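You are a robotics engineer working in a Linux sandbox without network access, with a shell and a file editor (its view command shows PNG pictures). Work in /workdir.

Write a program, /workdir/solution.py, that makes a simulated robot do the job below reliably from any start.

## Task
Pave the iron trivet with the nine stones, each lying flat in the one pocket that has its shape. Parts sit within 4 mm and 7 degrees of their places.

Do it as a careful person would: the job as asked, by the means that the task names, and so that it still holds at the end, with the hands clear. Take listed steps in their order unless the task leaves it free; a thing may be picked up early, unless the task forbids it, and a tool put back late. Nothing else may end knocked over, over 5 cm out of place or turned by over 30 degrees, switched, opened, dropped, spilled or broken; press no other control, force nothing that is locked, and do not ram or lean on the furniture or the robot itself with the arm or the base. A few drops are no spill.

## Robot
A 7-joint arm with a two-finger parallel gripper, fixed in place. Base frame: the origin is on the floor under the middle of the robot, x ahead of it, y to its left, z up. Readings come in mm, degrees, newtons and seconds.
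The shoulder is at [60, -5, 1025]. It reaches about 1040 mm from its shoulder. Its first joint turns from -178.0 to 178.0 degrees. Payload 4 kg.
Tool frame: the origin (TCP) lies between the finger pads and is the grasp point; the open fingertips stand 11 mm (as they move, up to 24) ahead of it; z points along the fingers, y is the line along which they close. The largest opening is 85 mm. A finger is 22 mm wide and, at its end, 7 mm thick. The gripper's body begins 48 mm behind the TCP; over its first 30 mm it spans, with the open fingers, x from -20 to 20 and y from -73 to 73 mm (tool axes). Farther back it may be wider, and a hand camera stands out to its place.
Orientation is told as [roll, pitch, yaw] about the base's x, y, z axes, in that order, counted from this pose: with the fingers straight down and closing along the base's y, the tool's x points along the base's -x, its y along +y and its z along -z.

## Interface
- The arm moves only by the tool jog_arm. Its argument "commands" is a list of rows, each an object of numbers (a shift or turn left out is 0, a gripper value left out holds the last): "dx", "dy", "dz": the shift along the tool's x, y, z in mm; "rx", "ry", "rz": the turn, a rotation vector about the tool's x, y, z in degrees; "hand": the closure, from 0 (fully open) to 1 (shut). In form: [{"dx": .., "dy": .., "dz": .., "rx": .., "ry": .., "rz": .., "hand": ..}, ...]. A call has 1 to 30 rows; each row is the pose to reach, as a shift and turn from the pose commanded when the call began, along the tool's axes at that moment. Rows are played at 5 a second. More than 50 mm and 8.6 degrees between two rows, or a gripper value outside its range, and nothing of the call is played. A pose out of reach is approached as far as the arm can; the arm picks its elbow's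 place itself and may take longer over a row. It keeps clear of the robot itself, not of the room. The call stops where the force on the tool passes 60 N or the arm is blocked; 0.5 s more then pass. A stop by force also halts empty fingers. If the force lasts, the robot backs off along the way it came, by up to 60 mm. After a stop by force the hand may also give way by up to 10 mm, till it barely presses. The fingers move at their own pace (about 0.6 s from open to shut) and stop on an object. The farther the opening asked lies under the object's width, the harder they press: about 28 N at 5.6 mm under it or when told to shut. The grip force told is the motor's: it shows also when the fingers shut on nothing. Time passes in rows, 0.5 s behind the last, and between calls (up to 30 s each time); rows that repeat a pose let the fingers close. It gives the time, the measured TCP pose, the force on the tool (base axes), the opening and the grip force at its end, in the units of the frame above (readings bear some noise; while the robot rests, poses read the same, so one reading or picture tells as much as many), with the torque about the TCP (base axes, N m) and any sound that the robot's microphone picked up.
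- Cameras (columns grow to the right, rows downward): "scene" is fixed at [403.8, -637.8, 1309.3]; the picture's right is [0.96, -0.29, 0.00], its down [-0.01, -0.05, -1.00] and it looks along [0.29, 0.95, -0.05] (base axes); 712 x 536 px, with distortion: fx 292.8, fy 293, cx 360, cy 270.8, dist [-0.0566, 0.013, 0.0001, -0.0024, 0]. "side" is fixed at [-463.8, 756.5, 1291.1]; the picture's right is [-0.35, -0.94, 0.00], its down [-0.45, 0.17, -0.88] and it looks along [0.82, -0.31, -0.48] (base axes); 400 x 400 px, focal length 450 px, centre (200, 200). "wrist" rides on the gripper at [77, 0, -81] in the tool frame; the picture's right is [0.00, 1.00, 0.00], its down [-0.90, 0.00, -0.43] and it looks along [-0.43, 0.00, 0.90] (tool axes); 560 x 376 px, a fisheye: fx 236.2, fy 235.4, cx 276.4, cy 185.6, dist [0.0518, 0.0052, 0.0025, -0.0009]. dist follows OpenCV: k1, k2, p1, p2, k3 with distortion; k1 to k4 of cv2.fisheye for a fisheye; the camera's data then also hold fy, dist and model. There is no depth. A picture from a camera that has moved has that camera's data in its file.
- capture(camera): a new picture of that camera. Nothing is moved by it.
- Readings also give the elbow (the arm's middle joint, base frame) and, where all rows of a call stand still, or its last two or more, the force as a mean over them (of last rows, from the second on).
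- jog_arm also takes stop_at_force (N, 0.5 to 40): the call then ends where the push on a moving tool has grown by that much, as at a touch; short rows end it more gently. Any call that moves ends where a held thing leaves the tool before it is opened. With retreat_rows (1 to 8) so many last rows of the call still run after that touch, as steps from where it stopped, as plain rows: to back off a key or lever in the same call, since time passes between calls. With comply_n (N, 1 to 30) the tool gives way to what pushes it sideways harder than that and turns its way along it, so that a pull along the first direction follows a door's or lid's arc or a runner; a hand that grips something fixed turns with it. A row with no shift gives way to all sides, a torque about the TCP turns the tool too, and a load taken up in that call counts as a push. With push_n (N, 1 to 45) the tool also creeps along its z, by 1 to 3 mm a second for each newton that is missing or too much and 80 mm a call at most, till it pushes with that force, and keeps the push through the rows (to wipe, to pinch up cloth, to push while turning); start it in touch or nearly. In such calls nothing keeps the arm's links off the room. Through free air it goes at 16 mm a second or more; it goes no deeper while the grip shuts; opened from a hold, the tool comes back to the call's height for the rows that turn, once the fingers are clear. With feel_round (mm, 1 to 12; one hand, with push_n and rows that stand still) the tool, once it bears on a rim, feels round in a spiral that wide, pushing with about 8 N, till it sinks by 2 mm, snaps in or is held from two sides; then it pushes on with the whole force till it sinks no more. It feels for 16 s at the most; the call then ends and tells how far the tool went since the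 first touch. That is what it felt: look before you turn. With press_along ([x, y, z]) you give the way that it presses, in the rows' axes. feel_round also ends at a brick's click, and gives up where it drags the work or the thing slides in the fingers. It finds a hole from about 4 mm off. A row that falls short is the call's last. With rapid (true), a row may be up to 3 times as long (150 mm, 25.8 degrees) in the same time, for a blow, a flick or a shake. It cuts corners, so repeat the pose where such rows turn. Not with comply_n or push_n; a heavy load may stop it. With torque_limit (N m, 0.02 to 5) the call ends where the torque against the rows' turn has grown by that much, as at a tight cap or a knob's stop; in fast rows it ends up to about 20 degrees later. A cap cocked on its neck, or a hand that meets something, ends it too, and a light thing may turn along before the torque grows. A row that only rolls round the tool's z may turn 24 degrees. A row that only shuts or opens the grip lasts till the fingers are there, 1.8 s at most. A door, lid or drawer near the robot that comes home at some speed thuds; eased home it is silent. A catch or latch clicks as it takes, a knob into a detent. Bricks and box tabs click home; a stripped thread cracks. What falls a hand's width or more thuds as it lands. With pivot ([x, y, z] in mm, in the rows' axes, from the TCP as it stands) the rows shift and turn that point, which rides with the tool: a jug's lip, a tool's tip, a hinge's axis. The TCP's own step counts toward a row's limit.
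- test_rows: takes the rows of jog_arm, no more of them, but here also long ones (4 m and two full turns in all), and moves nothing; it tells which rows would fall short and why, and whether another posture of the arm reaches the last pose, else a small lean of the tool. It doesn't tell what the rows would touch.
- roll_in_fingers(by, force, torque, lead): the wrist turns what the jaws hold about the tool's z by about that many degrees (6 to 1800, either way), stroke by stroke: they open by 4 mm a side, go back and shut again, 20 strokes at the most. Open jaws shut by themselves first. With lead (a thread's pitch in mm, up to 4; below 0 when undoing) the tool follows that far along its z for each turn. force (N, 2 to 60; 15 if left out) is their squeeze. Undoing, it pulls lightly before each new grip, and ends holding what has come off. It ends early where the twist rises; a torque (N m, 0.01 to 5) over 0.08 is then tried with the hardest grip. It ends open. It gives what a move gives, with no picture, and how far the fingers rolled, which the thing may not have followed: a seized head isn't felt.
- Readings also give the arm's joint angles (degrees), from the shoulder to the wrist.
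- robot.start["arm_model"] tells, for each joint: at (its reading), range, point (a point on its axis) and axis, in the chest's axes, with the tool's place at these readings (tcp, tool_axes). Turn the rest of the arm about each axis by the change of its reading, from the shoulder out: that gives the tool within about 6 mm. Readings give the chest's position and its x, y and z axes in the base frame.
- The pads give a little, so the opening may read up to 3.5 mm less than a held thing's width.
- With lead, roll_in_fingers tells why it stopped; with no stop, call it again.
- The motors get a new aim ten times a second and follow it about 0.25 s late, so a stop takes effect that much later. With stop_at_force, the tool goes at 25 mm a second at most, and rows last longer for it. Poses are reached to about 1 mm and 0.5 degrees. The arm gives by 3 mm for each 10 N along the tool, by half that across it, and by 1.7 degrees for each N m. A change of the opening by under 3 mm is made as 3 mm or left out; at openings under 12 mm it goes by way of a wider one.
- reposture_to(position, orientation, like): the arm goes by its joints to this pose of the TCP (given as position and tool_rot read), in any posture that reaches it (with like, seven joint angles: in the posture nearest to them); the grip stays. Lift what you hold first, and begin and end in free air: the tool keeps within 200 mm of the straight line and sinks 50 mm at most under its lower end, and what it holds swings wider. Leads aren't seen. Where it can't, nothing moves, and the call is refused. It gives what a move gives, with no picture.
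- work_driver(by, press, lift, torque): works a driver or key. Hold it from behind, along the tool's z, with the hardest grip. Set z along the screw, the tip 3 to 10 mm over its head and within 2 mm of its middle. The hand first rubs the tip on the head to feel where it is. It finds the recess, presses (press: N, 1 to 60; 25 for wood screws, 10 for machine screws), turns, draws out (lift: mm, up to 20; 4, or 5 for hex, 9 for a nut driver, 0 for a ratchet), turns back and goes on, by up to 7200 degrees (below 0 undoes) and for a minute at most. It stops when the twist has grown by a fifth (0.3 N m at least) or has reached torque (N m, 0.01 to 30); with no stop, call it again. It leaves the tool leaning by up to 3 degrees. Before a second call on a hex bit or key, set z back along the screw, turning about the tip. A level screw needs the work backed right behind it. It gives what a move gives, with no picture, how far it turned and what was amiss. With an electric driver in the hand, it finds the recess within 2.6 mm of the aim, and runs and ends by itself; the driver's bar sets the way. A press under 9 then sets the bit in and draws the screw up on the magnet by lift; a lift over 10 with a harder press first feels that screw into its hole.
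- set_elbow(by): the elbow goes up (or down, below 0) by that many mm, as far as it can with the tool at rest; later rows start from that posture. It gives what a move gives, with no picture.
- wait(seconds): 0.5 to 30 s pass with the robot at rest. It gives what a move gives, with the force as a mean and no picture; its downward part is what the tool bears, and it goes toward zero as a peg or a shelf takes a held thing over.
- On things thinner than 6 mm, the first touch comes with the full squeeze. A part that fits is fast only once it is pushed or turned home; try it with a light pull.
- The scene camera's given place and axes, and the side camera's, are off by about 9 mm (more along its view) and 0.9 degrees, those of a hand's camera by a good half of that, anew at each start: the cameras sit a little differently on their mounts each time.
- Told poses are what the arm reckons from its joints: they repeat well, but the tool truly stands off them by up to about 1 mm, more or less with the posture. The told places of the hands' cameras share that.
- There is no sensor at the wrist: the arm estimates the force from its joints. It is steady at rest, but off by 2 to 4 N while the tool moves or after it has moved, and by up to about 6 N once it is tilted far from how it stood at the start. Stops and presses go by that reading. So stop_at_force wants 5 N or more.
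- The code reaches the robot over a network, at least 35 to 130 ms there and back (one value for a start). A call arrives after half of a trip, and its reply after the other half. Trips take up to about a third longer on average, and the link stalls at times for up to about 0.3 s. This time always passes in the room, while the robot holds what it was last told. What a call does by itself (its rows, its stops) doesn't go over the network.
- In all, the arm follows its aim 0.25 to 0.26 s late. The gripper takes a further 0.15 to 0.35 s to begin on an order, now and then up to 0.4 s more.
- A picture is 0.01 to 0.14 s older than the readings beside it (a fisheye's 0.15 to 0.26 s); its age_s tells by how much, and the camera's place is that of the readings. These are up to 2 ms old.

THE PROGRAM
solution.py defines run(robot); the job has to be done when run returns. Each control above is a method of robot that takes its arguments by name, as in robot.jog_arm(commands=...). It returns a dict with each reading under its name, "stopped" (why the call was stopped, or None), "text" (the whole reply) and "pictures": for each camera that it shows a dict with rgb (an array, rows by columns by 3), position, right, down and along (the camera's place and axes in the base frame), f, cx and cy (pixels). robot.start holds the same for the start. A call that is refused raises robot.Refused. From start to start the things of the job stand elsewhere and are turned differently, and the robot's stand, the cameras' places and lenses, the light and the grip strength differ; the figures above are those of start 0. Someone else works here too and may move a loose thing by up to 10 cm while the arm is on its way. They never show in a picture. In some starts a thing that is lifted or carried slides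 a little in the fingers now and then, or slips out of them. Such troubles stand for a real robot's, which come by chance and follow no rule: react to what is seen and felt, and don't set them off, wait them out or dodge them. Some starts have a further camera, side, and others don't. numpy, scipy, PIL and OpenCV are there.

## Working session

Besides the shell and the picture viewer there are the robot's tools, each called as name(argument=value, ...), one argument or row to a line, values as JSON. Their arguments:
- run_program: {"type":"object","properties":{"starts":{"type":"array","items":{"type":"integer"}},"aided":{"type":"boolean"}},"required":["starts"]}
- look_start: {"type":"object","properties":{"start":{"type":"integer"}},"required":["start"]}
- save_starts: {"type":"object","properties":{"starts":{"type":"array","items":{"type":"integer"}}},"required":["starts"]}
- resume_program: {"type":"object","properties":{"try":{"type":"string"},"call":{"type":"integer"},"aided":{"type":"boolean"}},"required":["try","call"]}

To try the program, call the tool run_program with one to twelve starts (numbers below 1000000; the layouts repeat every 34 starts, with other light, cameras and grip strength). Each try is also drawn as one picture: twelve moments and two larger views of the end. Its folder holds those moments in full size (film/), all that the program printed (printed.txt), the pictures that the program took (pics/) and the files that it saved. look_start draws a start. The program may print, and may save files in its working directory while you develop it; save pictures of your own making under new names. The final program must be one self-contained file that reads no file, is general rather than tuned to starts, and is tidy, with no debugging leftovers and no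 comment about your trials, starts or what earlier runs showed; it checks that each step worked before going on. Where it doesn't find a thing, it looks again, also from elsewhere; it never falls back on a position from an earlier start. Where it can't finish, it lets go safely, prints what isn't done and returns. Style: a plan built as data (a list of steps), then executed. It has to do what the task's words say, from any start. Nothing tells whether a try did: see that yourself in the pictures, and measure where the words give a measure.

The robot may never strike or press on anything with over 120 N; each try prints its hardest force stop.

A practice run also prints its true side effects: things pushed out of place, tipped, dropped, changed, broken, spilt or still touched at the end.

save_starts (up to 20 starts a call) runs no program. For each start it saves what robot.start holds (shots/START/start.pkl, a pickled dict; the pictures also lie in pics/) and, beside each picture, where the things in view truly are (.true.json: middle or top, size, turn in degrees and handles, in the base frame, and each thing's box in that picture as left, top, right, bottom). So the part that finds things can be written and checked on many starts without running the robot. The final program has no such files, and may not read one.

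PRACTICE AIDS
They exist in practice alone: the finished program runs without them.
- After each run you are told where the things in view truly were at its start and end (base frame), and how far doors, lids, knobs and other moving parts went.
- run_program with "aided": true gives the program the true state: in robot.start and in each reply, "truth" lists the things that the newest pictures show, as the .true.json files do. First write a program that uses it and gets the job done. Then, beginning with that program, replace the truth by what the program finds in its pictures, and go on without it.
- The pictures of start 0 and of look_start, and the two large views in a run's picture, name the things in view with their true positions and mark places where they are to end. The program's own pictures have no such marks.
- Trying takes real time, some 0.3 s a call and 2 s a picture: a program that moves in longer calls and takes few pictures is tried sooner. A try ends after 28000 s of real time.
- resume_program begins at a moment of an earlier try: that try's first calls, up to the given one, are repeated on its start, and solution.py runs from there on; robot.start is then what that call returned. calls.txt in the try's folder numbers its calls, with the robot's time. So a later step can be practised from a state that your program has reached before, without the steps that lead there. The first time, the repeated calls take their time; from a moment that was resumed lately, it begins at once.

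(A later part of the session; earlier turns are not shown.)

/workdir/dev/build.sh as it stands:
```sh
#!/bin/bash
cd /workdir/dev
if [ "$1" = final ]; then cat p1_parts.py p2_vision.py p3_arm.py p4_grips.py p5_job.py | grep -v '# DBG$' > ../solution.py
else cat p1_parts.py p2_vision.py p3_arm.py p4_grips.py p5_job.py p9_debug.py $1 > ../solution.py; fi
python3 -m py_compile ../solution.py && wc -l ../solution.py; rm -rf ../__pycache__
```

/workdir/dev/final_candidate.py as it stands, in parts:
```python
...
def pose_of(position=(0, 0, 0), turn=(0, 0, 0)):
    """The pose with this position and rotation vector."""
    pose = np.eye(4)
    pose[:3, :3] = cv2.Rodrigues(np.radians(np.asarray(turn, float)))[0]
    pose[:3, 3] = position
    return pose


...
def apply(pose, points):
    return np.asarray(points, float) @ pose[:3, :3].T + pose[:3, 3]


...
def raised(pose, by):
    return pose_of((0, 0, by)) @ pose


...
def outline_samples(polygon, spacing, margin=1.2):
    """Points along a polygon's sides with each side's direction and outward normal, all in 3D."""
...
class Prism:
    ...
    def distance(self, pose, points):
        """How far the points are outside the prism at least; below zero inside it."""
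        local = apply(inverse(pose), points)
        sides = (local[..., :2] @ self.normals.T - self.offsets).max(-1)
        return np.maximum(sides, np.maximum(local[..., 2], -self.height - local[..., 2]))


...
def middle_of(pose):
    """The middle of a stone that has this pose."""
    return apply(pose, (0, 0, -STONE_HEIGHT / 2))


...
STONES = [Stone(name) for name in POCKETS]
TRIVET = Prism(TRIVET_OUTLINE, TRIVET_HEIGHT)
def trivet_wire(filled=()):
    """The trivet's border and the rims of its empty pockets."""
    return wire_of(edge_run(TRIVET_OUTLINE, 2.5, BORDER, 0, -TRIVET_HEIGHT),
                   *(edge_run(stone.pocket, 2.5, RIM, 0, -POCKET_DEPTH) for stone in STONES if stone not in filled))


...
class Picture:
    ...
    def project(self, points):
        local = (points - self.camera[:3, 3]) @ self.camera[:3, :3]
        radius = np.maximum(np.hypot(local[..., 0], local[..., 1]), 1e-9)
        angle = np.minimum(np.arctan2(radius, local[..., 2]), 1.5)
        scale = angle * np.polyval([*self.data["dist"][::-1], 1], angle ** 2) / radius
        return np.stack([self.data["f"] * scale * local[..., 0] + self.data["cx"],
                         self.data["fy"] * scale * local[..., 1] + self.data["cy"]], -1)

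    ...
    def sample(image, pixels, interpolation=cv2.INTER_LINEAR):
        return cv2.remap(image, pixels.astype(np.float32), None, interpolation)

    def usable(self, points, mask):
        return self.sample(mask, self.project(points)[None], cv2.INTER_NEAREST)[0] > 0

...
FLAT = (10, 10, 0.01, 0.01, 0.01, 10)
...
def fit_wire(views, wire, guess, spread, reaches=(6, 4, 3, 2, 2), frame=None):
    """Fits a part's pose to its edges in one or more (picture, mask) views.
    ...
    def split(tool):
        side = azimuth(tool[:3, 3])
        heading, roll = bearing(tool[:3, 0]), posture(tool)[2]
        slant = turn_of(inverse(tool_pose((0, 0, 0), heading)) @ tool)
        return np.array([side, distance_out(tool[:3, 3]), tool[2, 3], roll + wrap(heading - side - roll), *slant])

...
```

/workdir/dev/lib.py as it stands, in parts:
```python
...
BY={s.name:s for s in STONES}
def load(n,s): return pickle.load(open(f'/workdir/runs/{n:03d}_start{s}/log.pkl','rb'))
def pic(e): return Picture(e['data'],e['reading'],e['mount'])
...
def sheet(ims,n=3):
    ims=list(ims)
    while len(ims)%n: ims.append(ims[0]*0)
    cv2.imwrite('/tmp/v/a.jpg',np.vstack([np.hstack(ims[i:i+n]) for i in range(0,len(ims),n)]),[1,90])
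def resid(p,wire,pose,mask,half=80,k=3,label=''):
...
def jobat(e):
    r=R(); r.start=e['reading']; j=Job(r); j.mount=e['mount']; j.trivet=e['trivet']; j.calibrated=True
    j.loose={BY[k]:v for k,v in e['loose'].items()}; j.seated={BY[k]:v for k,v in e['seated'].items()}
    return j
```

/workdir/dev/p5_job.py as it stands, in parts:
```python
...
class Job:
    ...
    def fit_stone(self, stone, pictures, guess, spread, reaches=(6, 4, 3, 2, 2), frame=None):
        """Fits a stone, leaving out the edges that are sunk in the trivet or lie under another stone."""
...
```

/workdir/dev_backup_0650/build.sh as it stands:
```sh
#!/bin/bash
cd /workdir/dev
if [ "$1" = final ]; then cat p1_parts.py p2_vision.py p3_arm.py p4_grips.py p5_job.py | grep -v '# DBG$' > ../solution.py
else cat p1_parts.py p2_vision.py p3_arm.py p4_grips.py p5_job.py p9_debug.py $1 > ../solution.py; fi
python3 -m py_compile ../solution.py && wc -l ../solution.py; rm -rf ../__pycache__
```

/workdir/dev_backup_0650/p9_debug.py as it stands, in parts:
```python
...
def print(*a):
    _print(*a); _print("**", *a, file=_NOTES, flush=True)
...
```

View /tmp/v/a.jpg

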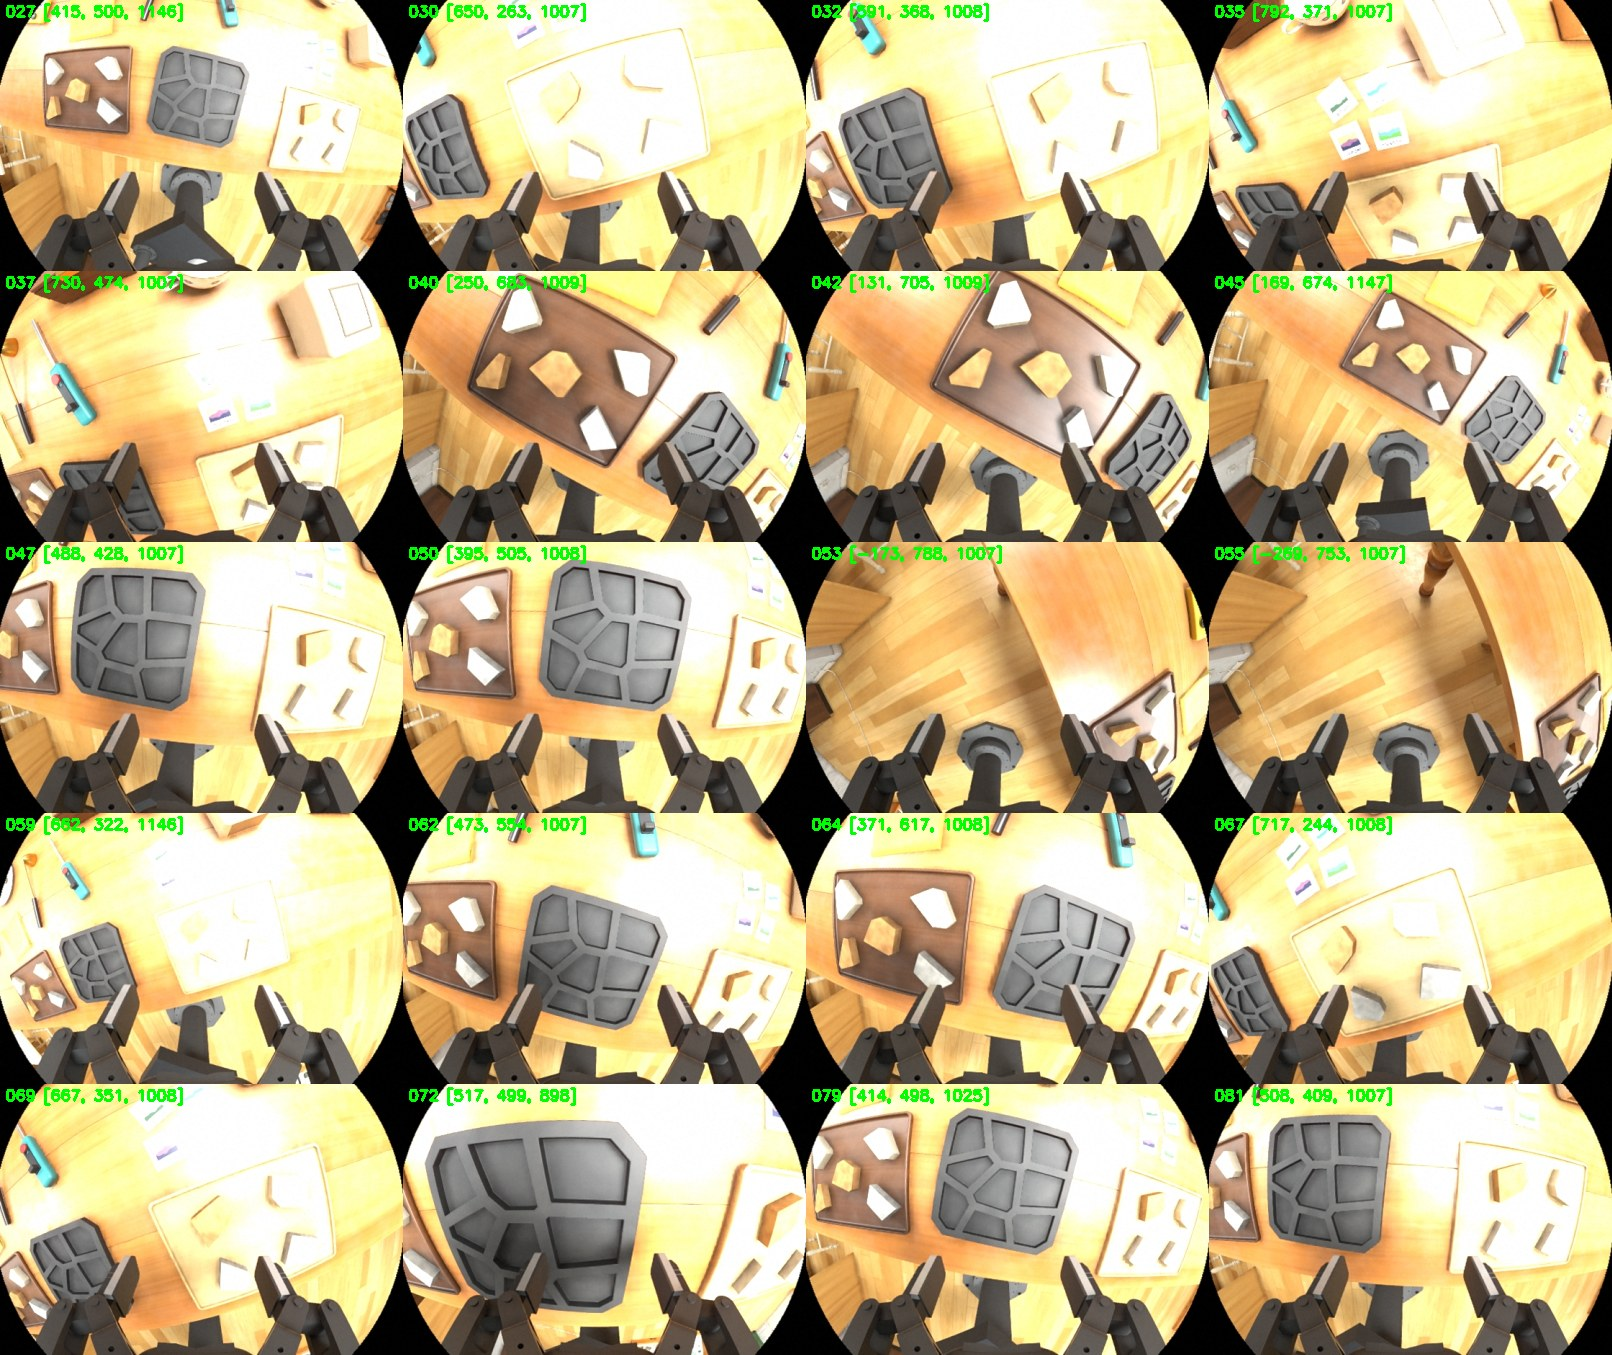

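```bash
cd /workdir/dev && mkdir -p v019 && cp p?_*.py v019/ && ./build.sh && cd /workdir/runs && python3 - <<'E'
import cv2,glob,numpy as np,re
rows={}
for r in sorted(glob.glob('0*_start*')):
    fs=sorted(glob.glob(r+'/pics/*_wrist.png'))
    if len(fs)<14: continue
    s=int(r.split('start')[1])
    f=lambda p:(cv2.imread(p)[:280,60:500].min(2)>247).mean()
    rows[s]=(f(fs[0]),np.mean([f(p) for p in fs[10:15]]))
for s,(a,b) in sorted(rows.items(),key=lambda e:-e[1][1])[:12]: print(s,round(a,3),round(b,3))
print(len(rows))
E
```

```text
1636 ../solution.py
33 0.064 0.247
42 0.0 0.026
11 0.005 0.025
17 0.003 0.017
21 0.0 0.015
19 0.0 0.013
15 0.014 0.011
18 0.0 0.011
4 0.0 0.01
39 0.0 0.009
6 0.001 0.008
16 0.0 0.007
55
```

run_program(
  starts=[33],
  aided=true,
)

```text
start 33: the program ran to its end; ended at 1040 s after 416 calls; force stops 0; side effects: none; picture: runs/020_start33/film.png
truly, at the start (base frame, mm): iron trivet middle [413.0, 494.0, 769.0], turned -49.0 degrees; beige stone middle [295.0, 672.0, 775.0], turned 6.0 degrees; grey stone middle [225.0, 594.0, 775.0], turned 105.0 degrees; brown stone middle [190.0, 686.0, 775.0], turned 112.0 degrees; brown stone middle [90.0, 710.0, 775.0], turned 3.0 degrees; beige stone middle [150.0, 790.0, 775.0], turned 4.0 degrees; grey stone middle [642.0, 155.0, 775.0], turned -74.0 degrees; grey stone middle [553.0, 239.0, 775.0], turned -178.0 degrees; brown stone middle [626.0, 307.0, 775.0], turned 57.0 degrees; beige stone middle [713.0, 227.0, 775.0], turned 117.0 degrees; walnut stone tray middle [191.0, 691.0, 766.0], turned -40.0 degrees
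truly, at the end (base frame, mm): iron trivet middle [413.0, 494.0, 769.0], turned -49.0 degrees; beige stone middle [332.0, 510.0, 779.0], turned -49.0 degrees; grey stone middle [356.0, 457.0, 779.0], turned -49.0 degrees; brown stone middle [406.0, 414.0, 779.0], turned -49.0 degrees; brown stone middle [383.0, 541.0, 779.0], turned -49.0 degrees; beige stone middle [399.0, 496.0, 779.0], turned -49.0 degrees; grey stone middle [451.0, 453.0, 779.0], turned -49.0 degrees; grey stone middle [414.0, 578.0, 779.0], turned -50.0 degrees; brown stone middle [452.0, 540.0, 779.0], turned -49.0 degrees; beige stone middle [496.0, 495.0, 779.0], turned -48.0 degrees; lighter safety catch middle [589.0, 626.0, 789.0], slid to 0.0 (shut 0.0, open 14.0); long candle lighter middle [616.0, 684.0, 772.0], turned -25.0 degrees; walnut stone tray middle [191.0, 691.0, 766.0], turned -40.0 degrees; sunset slide middle [689.0, 414.0, 761.0], turned -38.0 degrees; lighter button middle [607.0, 664.0, 789.0], slid to -0.0 (shut 0.0, open 3.0); beech stone tray middle [635.0, 233.0, 766.0], turned -43.0 degrees
truly, parts that move: lighter safety catch slides from 0 (shut) to 14 (open) mm: 0 at the start, 0 to 0 on the way, 0 at the end; lighter button slides from 0 (shut) to 3 (open) mm: -0 at the start, -0 to -0 on the way, -0 at the end; test key slides from 0 (shut) to 3 (open) mm: -0 at the start, -0 to -0 on the way, -0 at the end; viewer switch turns from 0 (shut) to 44 (open) degrees: -0 at the start, -0 to -0 on the way, -0 at the end
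brown shield: the stone slipped out of the fingers
grey block: the fingers met something on the way down
beige centre: the fingers have no room with this grip
beige corner: the stone is not where it was
brown corner: the stone slipped out of the fingers
All nine stones lie in their pockets.
```

```bash
cd /workdir/runs/020_start33 && grep -v "in hand\|  trivet\|in pocket\|released\|  grip" notes.txt | tr '\n' '|' | sed 's/|  \[pic \([0-9]*\)\]/ #\1/g' | tr '|' '\n' | cut -c1-150 | head -120
```

```text
take_posture  0.00 [59.20 19.90 -0.60 88.80 0.20 71.20 120.20]
find_trivet  7.20 [52.10 8.20 -9.00 93.60 2.00 66.30 -1.50] #0
  spot trivet <407.35 493.29 777.04 
 -0.00 0.00 -48.70> 0.85 0.54 #1
  spot trivet <408.29 493.10 778.72 
 -0.00 0.01 -48.65> 0.95 0.59
calibrate_camera  12.80 [50.20 30.60 -6.90 88.70 4.90 49.20 -3.70] #2 #3 #4 #5 #6 #7 #8
  spot trivet <409.03 493.23 780.87 
 0.00 0.02 -48.72> 0.93 0.77
  spot trivet <407.97 492.38 778.10 
 0.01 0.01 -48.71> 0.94 0.76
  spot trivet <412.25 490.58 780.50 
 -0.00 0.01 -48.77> 0.84 0.86
  spot trivet <413.94 489.39 777.82 
 -0.01 0.01 -48.70> 0.91 0.73
  spot trivet <408.62 492.92 779.60 
 0.00 0.01 -48.70> 0.95 0.77
  spot trivet <409.60 498.38 778.21 
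 -0.00 0.00 -48.65> 0.90 0.72
  spot trivet <411.88 497.46 780.45 
 0.01 0.00 -48.82> 0.96 0.80
  calibrated [1.36, -4.38, 1.84] [-0.05, 0.34, -0.09] <412.65 494.27 776.50 
 0.00 0.00 -48.55> 0.27 7
find_stones  38.10 [57.90 49.30 21.00 58.60 -27.40 80.00 -62.00] #9
  glimpse [[624.0, 314.0, 783.0] [625.0, 310.0, 783.0] [158.0, 791.0, 784.0] [89.0, 711.0, 784.0] [154.0, 788.0, 784.0] [189.0, 690.0, 783.0] [291.0, 
  search [624.88, 312.13, 783.5] grey corner [[0.48 0] [0.54 0] [0.57 17] [0.77 0]]
  search [624.88, 312.13, 783.5] brown shield [[0.57 0] [0.58 0] [0.84 0] [0.84 0]]
  search [624.88, 312.13, 783.5] beige corner [[0.40 11] [0.43 0] [0.46 0] [0.50 0]]
  search [624.88, 312.13, 783.5] brown wedge [[0.40 0] [0.41 0] [0.45 13] [0.47 5]]
  search [624.88, 312.13, 783.5] beige centre [[0.51 0] [0.52 0] [0.52 18] [0.58 0]]
  search [624.88, 312.13, 783.5] grey block [[0.47 0] [0.49 0] [0.51 0] [0.58 0]]
  search [624.88, 312.13, 783.5] beige long [[0.54 0] [0.55 0] [0.55 0] [0.58 7]]
  search [624.88, 312.13, 783.5] grey trapezium [[0.47 0] [0.50 0] [0.50 15] [0.56 0]]
  search [624.88, 312.13, 783.5] brown corner [[0.34 0] [0.49 0] [0.50 0] [0.51 0]]
   found brown shield <625.75 310.25 783.50 
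 -0.00 0.00 57.42> False 0.84
   found grey corner <556.89 237.36 783.50 
 -0.00 -0.00 -177.89> False 0.77
  search [624.88, 312.13, 783.5] beige corner [[0.38 14] [0.39 0] [0.40 11] [0.43 0]]
  search [624.88, 312.13, 783.5] brown wedge [[0.40 0] [0.41 0] [0.45 13] [0.47 5]]
  search [624.88, 312.13, 783.5] beige centre [[0.35 15] [0.40 0] [0.52 18]]
  search [624.88, 312.13, 783.5] grey block [[0.36 10] [0.44 0] [0.45 0] [0.45 15]]
  search [624.88, 312.13, 783.5] beige long [[0.31 14] [0.36 0] [0.44 0]]
  search [624.88, 312.13, 783.5] grey trapezium [[0.44 0] [0.45 0] [0.45 10] [0.47 0]]
  search [624.88, 312.13, 783.5] brown corner [[0.29 0] [0.30 0] [0.34 0]] #12 #13
  search [189.98, 692.69, 783.5] beige corner [[0.56 0] [0.57 0] [0.57 0] [0.60 0]]
  search [189.98, 692.69, 783.5] brown wedge [[0.52 0] [0.62 11] [0.92 0] [0.92 0]]
  search [189.98, 692.69, 783.5] beige centre [[0.50 0] [0.50 0] [0.90 0] [0.90 0]]
  search [189.98, 692.69, 783.5] grey block [[0.57 0] [0.57 13] [0.61 0] [0.61 0]]
  search [189.98, 692.69, 783.5] beige long [[0.50 0] [0.54 13] [0.56 0] [0.72 0]]
  search [189.98, 692.69, 783.5] grey trapezium [[0.51 0] [0.52 0] [0.89 0] [0.89 0]]
  search [189.98, 692.69, 783.5] brown corner [[0.66 0] [0.66 0] [0.88 0] [0.88 0]]
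   found brown wedge <89.03 710.47 783.50 
 0.00 0.00 3.54> False 0.92
   found beige centre <153.84 787.10 783.50 
 0.00 0.00 4.25> False 0.90
   found grey trapezium <226.66 594.27 783.50 
 -0.00 0.00 104.67> False 0.89
   found brown corner <189.20 689.13 783.50 
 0.00 0.00 112.77> False 0.88
  search [189.98, 692.69, 783.5] beige corner [[0.34 0] [0.37 0] [0.40 0] [0.45 0]]
  search [189.98, 692.69, 783.5] grey block [[0.40 0] [0.42 0] [0.44 0]]
  search [189.98, 692.69, 783.5] beige long [[0.30 0] [0.35 0] [0.46 0] [0.72 0]] #14
  glimpse [[438.0, 465.0, 784.0] [-267.0, 893.0, 783.0] [291.0, 671.0, 784.0]] #15 #16
  search [437.85, 465.25, 783.5] beige corner [[0.51 0] [0.51 0] [0.54 0] [0.63 10]]
  search [437.85, 465.25, 783.5] grey block [[0.52 0] [0.54 0] [0.61 0] [0.75 6]]
  search [437.85, 465.25, 783.5] beige long [[0.50 0] [0.52 0] [0.55 15] [0.62 0]]
   found grey block <454.87 452.51 792.12 
 -3.03 -5.67 -48.29> False 0.75
  search [437.85, 465.25, 783.5] beige corner [[0.48 0] [0.51 0] [0.51 0]]
  search [437.85, 465.25, 783.5] beige long [[0.50 0] [0.52 0] [0.55 15] [0.62 0]] #17 #18
  search [291.11, 671.31, 783.5] beige corner [[0.42 0] [0.50 0] [0.51 0]]
  search [291.11, 671.31, 783.5] beige long [[0.42 0] [0.43 15] [0.85 0] [0.85 0]]
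   found beige long <291.37 670.82 783.50 
 -0.00 0.00 5.83> False 0.85
   check grey trapezium <-0.05 0.25 -0.00 
 0.00 -0.00 0.09> 0.92 1.09
   check brown corner <0.08 0.16 0.00 
 0.00 0.00 -0.16> 0.90 1.18
  search [291.11, 671.31, 783.5] beige corner [[0.42 0] [0.50 0] [0.51 0]] #19 #20
  search [-266.72, 893.04, 783.5] beige corner [[0.31 0] [0.32 0] [0.37 0] [0.39 9]] #21
  glimpse [[425.0, 568.0, 784.0]] #22 #23
  search [424.79, 568.49, 783.5] beige corner [[0.49 10] [0.58 0] [0.62 0] [0.66 0]]
   check grey block <7.88 0.66 -15.70 
 0.41 6.23 -0.30> 0.61 1.14 #24 #25
  search [689.42, 296.79, 783.5] beige corner [[0.39 0] [0.47 9] [0.82 0] [0.82 0]]
   found beige corner <712.90 227.72 783.50 
 -0.00 0.00 117.08> False 0.82
   check brown shield <-0.16 -0.01 0.00 
 -0.00 -0.00 -0.24> 0.86 1.13
   check grey corner <0.53 0.20 -0.00 
 -0.00 -0.00 -0.05> 0.89 1.18
pick grey corner 128.90 [10.30 51.00 -45.80 67.40 41.20 64.40 -30.30] [51.46 0.16 0.00] #26
  before pick <0.07 -0.03 -0.00 
 -0.00 0.00 0.06> 0.94 1.13 69.46 #27
carry grey corner 141.00 [1.20 52.50 -45.90 81.00 39.40 63.10 -28.40] #28
  aim 0.00 75.33 1.62
insert grey corner 146.90 [44.60 73.60 -63.30 35.50 57.20 89.00 78.10] #29
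  aim 0.00 75.13 1.53
  line up [0.75 12.09]
  line up [0.52 11.89]
  line up [0.46 11.10]
  down <-0.15 0.10 1.44 
 0.20 -0.01 -0.05> [-0.40 0.50 3.50] #30
release grey corner 155.20 [43.20 76.50 -62.90 36.80 56.50 85.40 79.50]
  let go 57.50 0.10 #31
pick brown shield 161.10 [43.80 74.60 -62.90 35.10 55.50 88.00 80.40] [53.27 0.04 0.00] #32
  before pick <-0.80 -0.08 -0.00 
 0.00 0.00 -0.61> 0.91 1.13 71.27
  !stop stopped in row 6: the held thing left the tool; the commanded pose is now the measured one <-0.09 0.64 2.63 
 -0.14 -0.10 0.14> [-0.20 1.40 0.20] [10.80 65.50 -51.90 53.60 47.20 78.20 5.30] 173.50
** brown shield: the stone slipped out of the fingers
find_trivet  173.50 [10.80 65.50 -51.90 53.60 47.20 78.20 5.30] #33
  spot trivet <412.55 494.23 776.13 
 -0.00 0.00 -48.50> 0.94 0.60
find_stones  176.50 [22.40 43.00 -56.80 87.20 44.10 60.10 -33.60] #34 #35 #36
  search [625.53, 308.57, 783.5] brown shield [[0.53 172] [0.81 0] [0.81 0] [0.81 0]]
   found brown shield <626.19 308.55 783.50 
 0.00 0.00 56.50> False 0.81
   check beige corner <0.23 -0.04 -0.00 
```

```bash
cd /workdir/dev && cat > /tmp/g1.py <<'E'
exec(open('/workdir/dev/lib.py').read())
L=load(20,33)
T={'grey block':(642,155,-74),'beige corner':(713,227,117),'grey corner':(556,238,-178),'brown shield':(626,309,57)}
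ims=[]
for i in (9,10,11,15,21,24,25,26):
    e=L[i];p=pic(e);j=jobat(e); out=[]
    for n,(x,y,a) in T.items():
        f=j.fit_stone(BY[n],[p],pose_of((x,y,783.5),(0,0,a)),FLAT,(4,3,2,2))
        out.append('%s %.2f/%.2f'%(n,f.score,f.seen))
        if n=='grey block' and f.seen>.2: ims.append(resid(p,BY[n].wire,f.pose,p.clear,half=50,k=4,label=str(i)))
    print(i,p.camera[:3,3],out)
sheet(ims[:8],4)
E
python3 /tmp/g1.py; grep -n "grey block\|\*\*\|^find_stones" ../runs/020_start33/notes.txt | grep -v "search\|aim" | cut -c1-130 | head -50
```

```text
9 [ 419.05  501.51 1143.89] ['grey block 0.43/1.12', 'beige corner 0.48/1.12', 'grey corner 0.58/1.14', 'brown shield 0.85/1.12']
10 [ 660.6   261.74 1005.67] ['grey block 0.46/1.12', 'beige corner 0.37/1.00', 'grey corner 0.89/1.13', 'brown shield 0.84/1.00']
11 [ 603.2   367.04 1005.87] ['grey block 0.44/1.12', 'beige corner 0.45/1.12', 'grey corner 0.63/0.90', 'brown shield 0.84/1.00']
15 [ 490.37  431.31 1005.18] ['grey block 0.41/1.12', 'beige corner 0.52/1.24', 'grey corner 0.44/1.14', 'brown shield 0.70/1.12']
21 [ 664.82  321.49 1143.99] ['grey block 0.43/1.12', 'beige corner 0.39/1.00', 'grey corner 0.52/1.00', 'brown shield 0.67/1.00']
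24 [ 722.14  243.62 1005.08] ['grey block 0.90/1.14', 'beige corner 0.92/1.00', 'grey corner 0.94/1.18', 'brown shield 0.90/1.12']
25 [ 671.24  352.41 1005.48] ['grey block 0.62/1.22', 'beige corner 0.72/1.12', 'grey corner 0.83/1.09', 'brown shield 0.89/1.13']
26 [625.94 265.19 895.55] ['grey block 0.64/1.12', 'beige corner 0.68/0.45', 'grey corner 0.91/1.13', 'brown shield 0.94/0.94']
23:find_stones  38.10 [57.90 49.30 21.00 58.60 -27.40 80.00 -62.00]
69:   found grey block <454.87 452.51 792.12 | -3.03 -5.67 -48.29> False 0.75
88:   check grey block <7.88 0.66 -15.70 | 0.41 6.23 -0.30> 0.61 1.14
127:** brown shield: the stone slipped out of the fingers
131:find_stones  176.50 [22.40 43.00 -56.80 87.20 44.10 60.10 -33.60]
149:   check grey block <0.19 -0.17 0.85 | 0.00 0.00 0.29> 0.62 1.12
162:pick grey block 225.70 [-5.10 41.30 -39.20 95.90 60.70 28.30 -49.70] [58.19 0.52 0.00]
167:** grey block: the fingers met something on the way down
172:find_stones  268.90 [22.90 42.70 -56.20 87.20 44.10 60.10 -33.70]
209:   found grey block <644.03 154.86 783.50 | -0.00 0.00 -73.49> False 0.85
317:** beige centre: the fingers have no room with this grip
325:find_stones  547.50 [25.90 40.00 -49.10 87.10 37.80 57.20 -29.20]
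334:   check grey block <-0.13 0.04 -0.00 | 0.00 -0.00 -0.35> 0.46 1.26
383:   found grey block <644.33 154.95 783.50 | 0.00 -0.00 -73.57> False 0.66
398:   check grey block <0.29 -0.15 0.00 | -0.00 -0.00 0.05> 0.74 1.22
406:** beige corner: the stone is not where it was
410:find_stones  736.90 [32.60 35.50 -35.70 87.70 26.90 52.80 -21.00]
438:   check grey block <-0.24 0.12 -0.00 | 0.00 0.00 -0.09> 0.82 1.24
491:pick grey block 906.80 [29.90 61.90 -59.30 74.00 55.80 71.40 97.00] [58.19 0.52 0.00]
497:carry grey block 921.60 [1.00 54.20 -29.70 66.40 26.00 65.50 -10.60]
502:insert grey block 925.90 [33.40 54.40 -34.00 68.30 30.80 64.80 -23.20]
514:release grey block 934.50 [33.80 58.20 -32.90 67.30 30.20 63.90 -23.20]
548:** brown corner: the stone slipped out of the fingers
552:find_stones  987.80 [32.20 35.50 -36.00 87.80 26.90 52.60 -20.90]
597:  inspect grey block <0.18 1.09 0.98 | 0.18 -0.21 0.11> 0.91 [1.24 1.16]
600:** All nine stones lie in their pockets.
```

View /tmp/v/a.jpg

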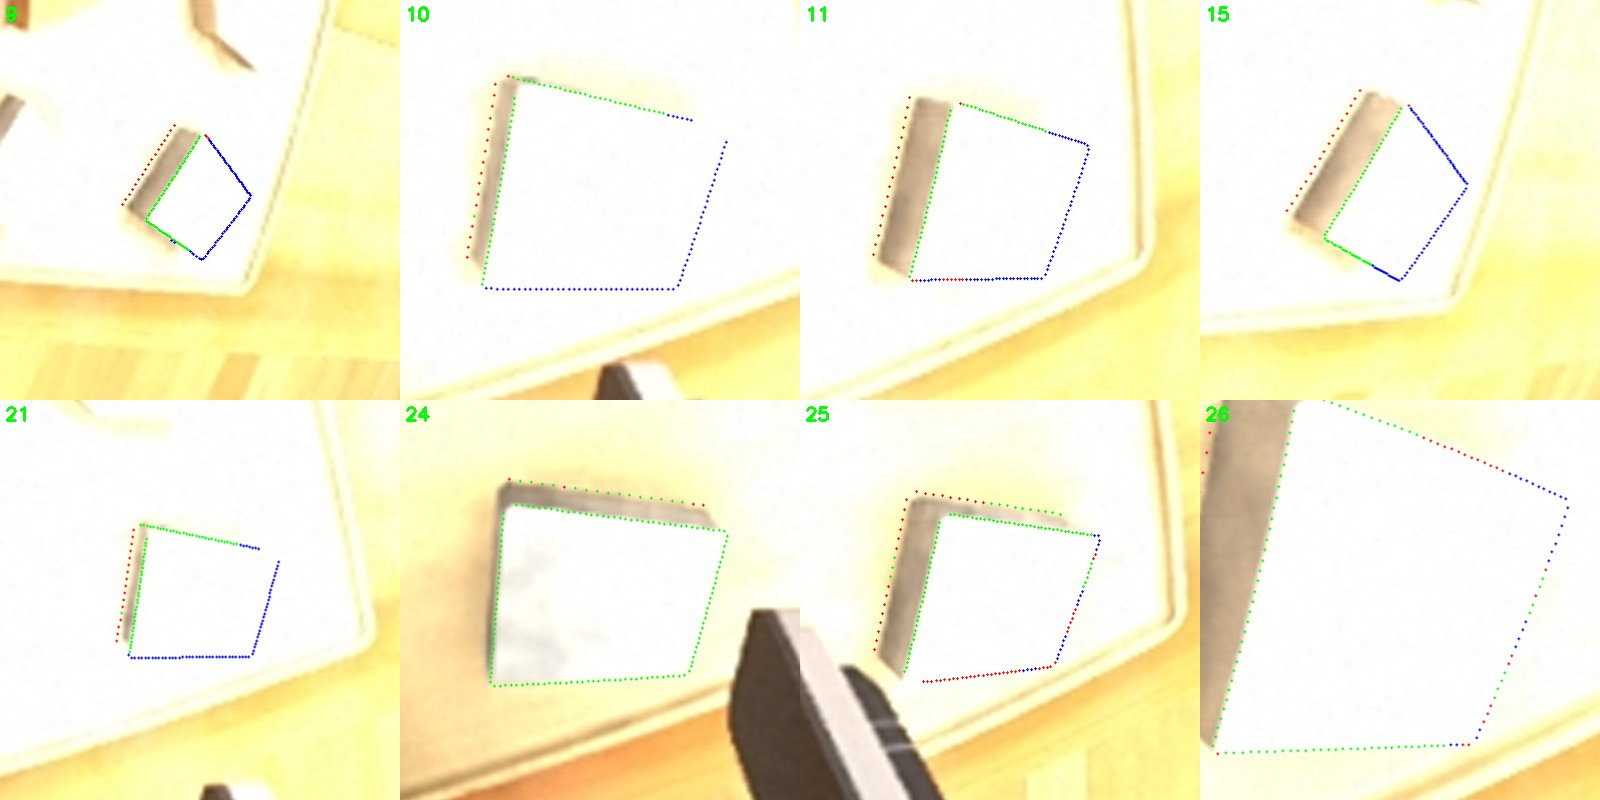

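save_starts(
  starts=[100,101,102,103,104,105,106,107,108,109,110,111,112,113,114,115,116,117,118,119],
)

```text
shots/100: start.pkl, pics/000_scene.true.json, pics/000_wrist.true.json, pics/000_side.true.json
shots/101: start.pkl, pics/000_scene.true.json, pics/000_wrist.true.json, pics/000_side.true.json
shots/102: start.pkl, pics/000_scene.true.json, pics/000_wrist.true.json, pics/000_side.true.json
shots/103: start.pkl, pics/000_scene.true.json, pics/000_wrist.true.json, pics/000_side.true.json
shots/104: start.pkl, pics/000_scene.true.json, pics/000_wrist.true.json, pics/000_side.true.json
shots/105: start.pkl, pics/000_scene.true.json, pics/000_wrist.true.json, pics/000_side.true.json
shots/106: start.pkl, pics/000_scene.true.json, pics/000_wrist.true.json, pics/000_side.true.json
shots/107: start.pkl, pics/000_scene.true.json, pics/000_wrist.true.json, pics/000_side.true.json
shots/108: start.pkl, pics/000_scene.true.json, pics/000_wrist.true.json, pics/000_side.true.json
shots/109: start.pkl, pics/000_scene.true.json, pics/000_wrist.true.json, pics/000_side.true.json
shots/110: start.pkl, pics/000_scene.true.json, pics/000_wrist.true.json, pics/000_side.true.json
shots/111: start.pkl, pics/000_scene.true.json, pics/000_wrist.true.json, pics/000_side.true.json
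shots/112: start.pkl, pics/000_scene.true.json, pics/000_wrist.true.json, pics/000_side.true.json
shots/113: start.pkl, pics/000_scene.true.json, pics/000_wrist.true.json, pics/000_side.true.json
shots/114: start.pkl, pics/000_scene.true.json, pics/000_wrist.true.json, pics/000_side.true.json
shots/115: start.pkl, pics/000_scene.true.json, pics/000_wrist.true.json, pics/000_side.true.json
shots/116: start.pkl, pics/000_scene.true.json, pics/000_wrist.true.json, pics/000_side.true.json
shots/117: start.pkl, pics/000_scene.true.json, pics/000_wrist.true.json, pics/000_side.true.json
shots/118: start.pkl, pics/000_scene.true.json, pics/000_wrist.true.json, pics/000_side.true.json
shots/119: start.pkl, pics/000_scene.true.json, pics/000_wrist.true.json, pics/000_side.true.json
```

```bash
cd /workdir/dev && sed -n '305,318p;400,407p' ../runs/020_start33/notes.txt | cut -c1-170; cat > /tmp/sat.py <<'E'
import cv2,glob,numpy as np
rows=[]
for d in glob.glob('/workdir/shots/*')+['/workdir/runs/019_start33']:
    try: w=cv2.imread(d+'/pics/000_wrist.png')[:280,60:500]
    except Exception: continue
    rows.append((round((w.min(2)>247).mean(),3),round((w.max(2)>250).mean(),2),int(w.mean()),d.split('/')[-1]))
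print(len(rows)); print(sorted(rows)[::-1][:8]); print(sorted(rows,key=lambda r:r[2])[:4])
E
python3 /tmp/sat.py
```

```text
  line up [0.68 11.81]
  line up [0.44 12.09]
  down <0.97 1.13 6.39 | 0.25 0.00 0.02> [3.00 0.40 3.50]
  [pic 87]
  in hand <-0.32 -0.06 -0.14 | 0.76 0.52 0.50> 0.84 1.00 51.30
  in pocket <0.79 0.77 6.51 | 1.17 0.45 -0.20> 7.18 1.42
  [pic 88]
  in hand <0.30 -0.08 0.25 | 0.46 0.47 0.14> 0.85 1.00 51.30
  [pic 89]
  in hand <-0.20 0.15 0.03 | 0.32 0.12 0.09> 0.85 1.00 51.30
  trivet <0.09 -0.20 0.25 | 0.03 -0.03 0.03> 0.94 0.51
  aim 0.00 1.87 -4.62
** beige centre: the fingers have no room with this grip
  resting place 0.04 <588.44 249.51 783.50 | 0.00 0.00 15.00>
  [pic 109]
  search [550.97, 395.64, 783.5] beige corner [[0.55 180] [0.58 0] [0.66 12] [0.70 0]]
   found beige corner <502.85 486.23 789.18 | -0.00 -0.00 -49.13> False 0.70
pick beige corner 725.50 [28.40 38.60 -29.20 83.20 25.50 52.50 -25.30] [45.10 0.00 0.00]
  [pic 110]
  before pick <2.04 1.23 -6.11 | -0.00 0.00 0.26> 0.54 1.00 63.10
** beige corner: the stone is not where it was
find_trivet  731.80 [33.10 66.50 -45.00 49.20 41.80 76.80 64.40]
45
[(np.float64(0.064), np.float64(0.45), 173, '019_start33'), (np.float64(0.026), np.float64(0.27), 161, '112'), (np.float64(0.018), np.float64(0.05), 137, '104'), (np.float64(0.014), np.float64(0.13), 132, '15'), (np.float64(0.008), np.float64(0.2), 143, '118'), (np.float64(0.008), np.float64(0.1), 130, '22'), (np.float64(0.008), np.float64(0.08), 128, '110'), (np.float64(0.006), np.float64(0.35), 155, '3')]
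[(np.float64(0.0), np.float64(0.0), 89, '109'), (np.float64(0.0), np.float64(0.0), 90, '10'), (np.float64(0.0), np.float64(0.0), 99, '103'), (np.float64(0.0), np.float64(0.0), 99, '114')]
```

save_starts(
  starts=[120,121,122,123,124,125,126,127,128,129,130,131,132,133,134,135,136,137,138,139],
)

```text
shots/120: start.pkl, pics/000_scene.true.json, pics/000_wrist.true.json, pics/000_side.true.json
shots/121: start.pkl, pics/000_scene.true.json, pics/000_wrist.true.json, pics/000_side.true.json
shots/122: start.pkl, pics/000_scene.true.json, pics/000_wrist.true.json, pics/000_side.true.json
shots/123: start.pkl, pics/000_scene.true.json, pics/000_wrist.true.json, pics/000_side.true.json
shots/124: start.pkl, pics/000_scene.true.json, pics/000_wrist.true.json, pics/000_side.true.json
shots/125: start.pkl, pics/000_scene.true.json, pics/000_wrist.true.json, pics/000_side.true.json
shots/126: start.pkl, pics/000_scene.true.json, pics/000_wrist.true.json, pics/000_side.true.json
shots/127: start.pkl, pics/000_scene.true.json, pics/000_wrist.true.json, pics/000_side.true.json
shots/128: start.pkl, pics/000_scene.true.json, pics/000_wrist.true.json, pics/000_side.true.json
shots/129: start.pkl, pics/000_scene.true.json, pics/000_wrist.true.json, pics/000_side.true.json
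shots/130: start.pkl, pics/000_scene.true.json, pics/000_wrist.true.json, pics/000_side.true.json
shots/131: start.pkl, pics/000_scene.true.json, pics/000_wrist.true.json, pics/000_side.true.json
shots/132: start.pkl, pics/000_scene.true.json, pics/000_wrist.true.json, pics/000_side.true.json
shots/133: start.pkl, pics/000_scene.true.json, pics/000_wrist.true.json, pics/000_side.true.json
shots/134: start.pkl, pics/000_scene.true.json, pics/000_wrist.true.json, pics/000_side.true.json
shots/135: start.pkl, pics/000_scene.true.json, pics/000_wrist.true.json, pics/000_side.true.json
shots/136: start.pkl, pics/000_scene.true.json, pics/000_wrist.true.json, pics/000_side.true.json
shots/137: start.pkl, pics/000_scene.true.json, pics/000_wrist.true.json, pics/000_side.true.json
shots/138: start.pkl, pics/000_scene.true.json, pics/000_wrist.true.json, pics/000_side.true.json
shots/139: start.pkl, pics/000_scene.true.json, pics/000_wrist.true.json, pics/000_side.true.json
```

save_starts(
  starts=[140,141,142,143,144,145,146,147,148,149,150,151,152,153,154,155,156,157,158,159],
)

```text
shots/140: start.pkl, pics/000_scene.true.json, pics/000_wrist.true.json, pics/000_side.true.json
shots/141: start.pkl, pics/000_scene.true.json, pics/000_wrist.true.json, pics/000_side.true.json
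shots/142: start.pkl, pics/000_scene.true.json, pics/000_wrist.true.json, pics/000_side.true.json
shots/143: start.pkl, pics/000_scene.true.json, pics/000_wrist.true.json, pics/000_side.true.json
shots/144: start.pkl, pics/000_scene.true.json, pics/000_wrist.true.json, pics/000_side.true.json
shots/145: start.pkl, pics/000_scene.true.json, pics/000_wrist.true.json, pics/000_side.true.json
shots/146: start.pkl, pics/000_scene.true.json, pics/000_wrist.true.json, pics/000_side.true.json
shots/147: start.pkl, pics/000_scene.true.json, pics/000_wrist.true.json, pics/000_side.true.json
shots/148: start.pkl, pics/000_scene.true.json, pics/000_wrist.true.json, pics/000_side.true.json
shots/149: start.pkl, pics/000_scene.true.json, pics/000_wrist.true.json, pics/000_side.true.json
shots/150: start.pkl, pics/000_scene.true.json, pics/000_wrist.true.json, pics/000_side.true.json
shots/151: start.pkl, pics/000_scene.true.json, pics/000_wrist.true.json, pics/000_side.true.json
shots/152: start.pkl, pics/000_scene.true.json, pics/000_wrist.true.json, pics/000_side.true.json
shots/153: start.pkl, pics/000_scene.true.json, pics/000_wrist.true.json, pics/000_side.true.json
shots/154: start.pkl, pics/000_scene.true.json, pics/000_wrist.true.json, pics/000_side.true.json
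shots/155: start.pkl, pics/000_scene.true.json, pics/000_wrist.true.json, pics/000_side.true.json
shots/156: start.pkl, pics/000_scene.true.json, pics/000_wrist.true.json, pics/000_side.true.json
shots/157: start.pkl, pics/000_scene.true.json, pics/000_wrist.true.json, pics/000_side.true.json
shots/158: start.pkl, pics/000_scene.true.json, pics/000_wrist.true.json, pics/000_side.true.json
shots/159: start.pkl, pics/000_scene.true.json, pics/000_wrist.true.json, pics/000_side.true.json
```

save_starts(
  starts=[160,161,162,163,164,165,166,167,168,169,170,171,172,173,174,175,176,177,178,179],
)

```text
shots/160: start.pkl, pics/000_scene.true.json, pics/000_wrist.true.json, pics/000_side.true.json
shots/161: start.pkl, pics/000_scene.true.json, pics/000_wrist.true.json, pics/000_side.true.json
shots/162: start.pkl, pics/000_scene.true.json, pics/000_wrist.true.json, pics/000_side.true.json
shots/163: start.pkl, pics/000_scene.true.json, pics/000_wrist.true.json, pics/000_side.true.json
shots/164: start.pkl, pics/000_scene.true.json, pics/000_wrist.true.json, pics/000_side.true.json
shots/165: start.pkl, pics/000_scene.true.json, pics/000_wrist.true.json, pics/000_side.true.json
shots/166: start.pkl, pics/000_scene.true.json, pics/000_wrist.true.json, pics/000_side.true.json
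shots/167: start.pkl, pics/000_scene.true.json, pics/000_wrist.true.json, pics/000_side.true.json
shots/168: start.pkl, pics/000_scene.true.json, pics/000_wrist.true.json, pics/000_side.true.json
shots/169: start.pkl, pics/000_scene.true.json, pics/000_wrist.true.json, pics/000_side.true.json
shots/170: start.pkl, pics/000_scene.true.json, pics/000_wrist.true.json, pics/000_side.true.json
shots/171: start.pkl, pics/000_scene.true.json, pics/000_wrist.true.json, pics/000_side.true.json
shots/172: start.pkl, pics/000_scene.true.json, pics/000_wrist.true.json, pics/000_side.true.json
shots/173: start.pkl, pics/000_scene.true.json, pics/000_wrist.true.json, pics/000_side.true.json
shots/174: start.pkl, pics/000_scene.true.json, pics/000_wrist.true.json, pics/000_side.true.json
shots/175: start.pkl, pics/000_scene.true.json, pics/000_wrist.true.json, pics/000_side.true.json
shots/176: start.pkl, pics/000_scene.true.json, pics/000_wrist.true.json, pics/000_side.true.json
shots/177: start.pkl, pics/000_scene.true.json, pics/000_wrist.true.json, pics/000_side.true.json
shots/178: start.pkl, pics/000_scene.true.json, pics/000_wrist.true.json, pics/000_side.true.json
shots/179: start.pkl, pics/000_scene.true.json, pics/000_wrist.true.json, pics/000_side.true.json
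```

```bash
cd /workdir/dev && python3 /tmp/sat.py | sed 's/np.float64//g'; cat > /tmp/g2.py <<'E'
exec(open('/workdir/dev/lib.py').read())
RIBS=np.vstack([p+5*n for p,_,n in (outline_samples(s.pocket,6) for s in STONES)])
def ratio(p,tr,stone,pose):
    ribs=apply(tr,RIBS); ribs=ribs[np.linalg.norm((ribs-middle_of(pose))[:,:2],axis=1)<55]
    face=(apply(pose,stone.skin)+middle_of(pose))/2
    ribs=ribs[p.usable(ribs,p.clear)] if len(ribs) else ribs; face=face[p.usable(face,p.clear)]
    if len(ribs)<8 or len(face)<20: return None
    g=lambda x:p.sample(p.image,p.project(x)[None])[0].mean(1)
    return np.median(g(face))/np.median(g(ribs)),np.median(g(face))/np.percentile(g(ribs),30)
A={'seat':[],'loose':[],'empty':[]}
for f in sorted(glob.glob('/workdir/runs/01[4-8]_*/log.pkl')+glob.glob('/workdir/runs/020_*/log.pkl')):
    L=pickle.load(open(f,'rb'))
    for i,e in enumerate(L):
        if i<9 or e['held'] or e['trivet'] is None or e['data']['position'][2]<940: continue
        p=pic(e); tr=e['trivet']
        if np.linalg.norm((p.camera-tr)[:2,3])>220: continue
        if fit_wire([(p,p.clear)],trivet_wire([BY[n] for n in e['seated']]),tr,FLAT,(2,)).score<0.55: continue
        tag=f.split('/')[-2]+'#%d '%i
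        for s in STONES:
            if s.name in e['seated']: k,pose='seat',tr@e['seated'][s.name]
            elif s.name in e['loose'] and TRIVET.distance(raised(tr,30)@np.diag([1,1,9,1]),middle_of(e['loose'][s.name]))<0: k,pose='loose',e['loose'][s.name]
            elif s.name in e['loose']: k,pose='empty',tr@s.seat
            else: continue
            r=ratio(p,tr,s,pose)
            if r: A[k].append((round(float(r[0]),2),round(float(r[1]),2),tag+s.name))
for k,v in A.items():
    v.sort(); print(k,len(v),np.percentile([x[0] for x in v],[1,5,50,95,99]),np.percentile([x[1] for x in v],[1,5,50,95,99]))
    print('   ',v[-14:] if k=='empty' else v[:8])
E
python3 /tmp/g2.py
```

```text
105
[((0.064), (0.45), 173, '019_start33'), ((0.026), (0.27), 161, '112'), ((0.023), (0.55), 166, '170'), ((0.019), (0.41), 153, '148'), ((0.018), (0.05), 137, '104'), ((0.014), (0.13), 132, '15'), ((0.012), (0.43), 158, '146'), ((0.011), (0.24), 152, '175')]
[((0.0), (0.0), 79, '155'), ((0.0), (0.0), 85, '154'), ((0.0), (0.0), 89, '109'), ((0.0), (0.0), 90, '10')]
seat 1674 [1.49 1.68 2.42 3.47 3.85] [1.59 1.8  2.64 3.86 4.33]
    [(1.09, 1.7, '017_start44#135 brown shield'), (1.09, 1.71, '017_start44#94 brown shield'), (1.28, 1.33, '020_start33#159 brown shield'), (1.3, 1.4, '020_start33#159 beige corner'), (1.3, 1.65, '017_start47#63 brown wedge'), (1.33, 1.51, '016_start38#63 brown shield'), (1.34, 1.46, '017_start45#61 brown shield'), (1.36, 1.84, '017_start44#135 grey corner')]
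loose 17 [0.91 0.93 1.79 2.24 2.25] [0.98 0.98 1.85 2.5  2.73]
    [(0.91, 1.03, '020_start33#22 grey block'), (0.93, 0.98, '020_start33#23 grey block'), (0.93, 0.98, '020_start33#37 grey block'), (0.94, 1.02, '020_start33#41 grey block'), (0.96, 1.01, '020_start33#33 grey block'), (0.99, 1.03, '020_start33#42 grey block'), (1.73, 1.77, '017_start44#22 brown shield'), (1.73, 1.85, '017_start47#30 brown shield')]
empty 1360 [0.59 0.68 0.88 1.   2.03] [0.61 0.71 0.93 1.09 2.2 ]
    [(2.03, 2.22, '017_start44#55 grey block'), (2.13, 2.2, '017_start44#73 grey block'), (2.13, 2.22, '017_start44#60 grey block'), (2.15, 2.21, '017_start44#56 grey block'), (2.19, 2.25, '017_start44#81 grey block'), (2.19, 2.28, '017_start44#67 grey block'), (2.2, 2.3, '017_start44#79 grey block'), (2.35, 2.51, '017_start44#75 grey block'), (2.36, 2.54, '017_start44#62 grey block'), (2.39, 2.53, '017_start47#68 beige corner'), (2.42, 2.53, '017_start47#70 beige corner'), (2.43, 2.65, '017_start44#69 grey block'), (2.73, 3.11, '017_start47#71 beige corner'), (2.78, 3.06, '017_start47#69 beige corner')]
```

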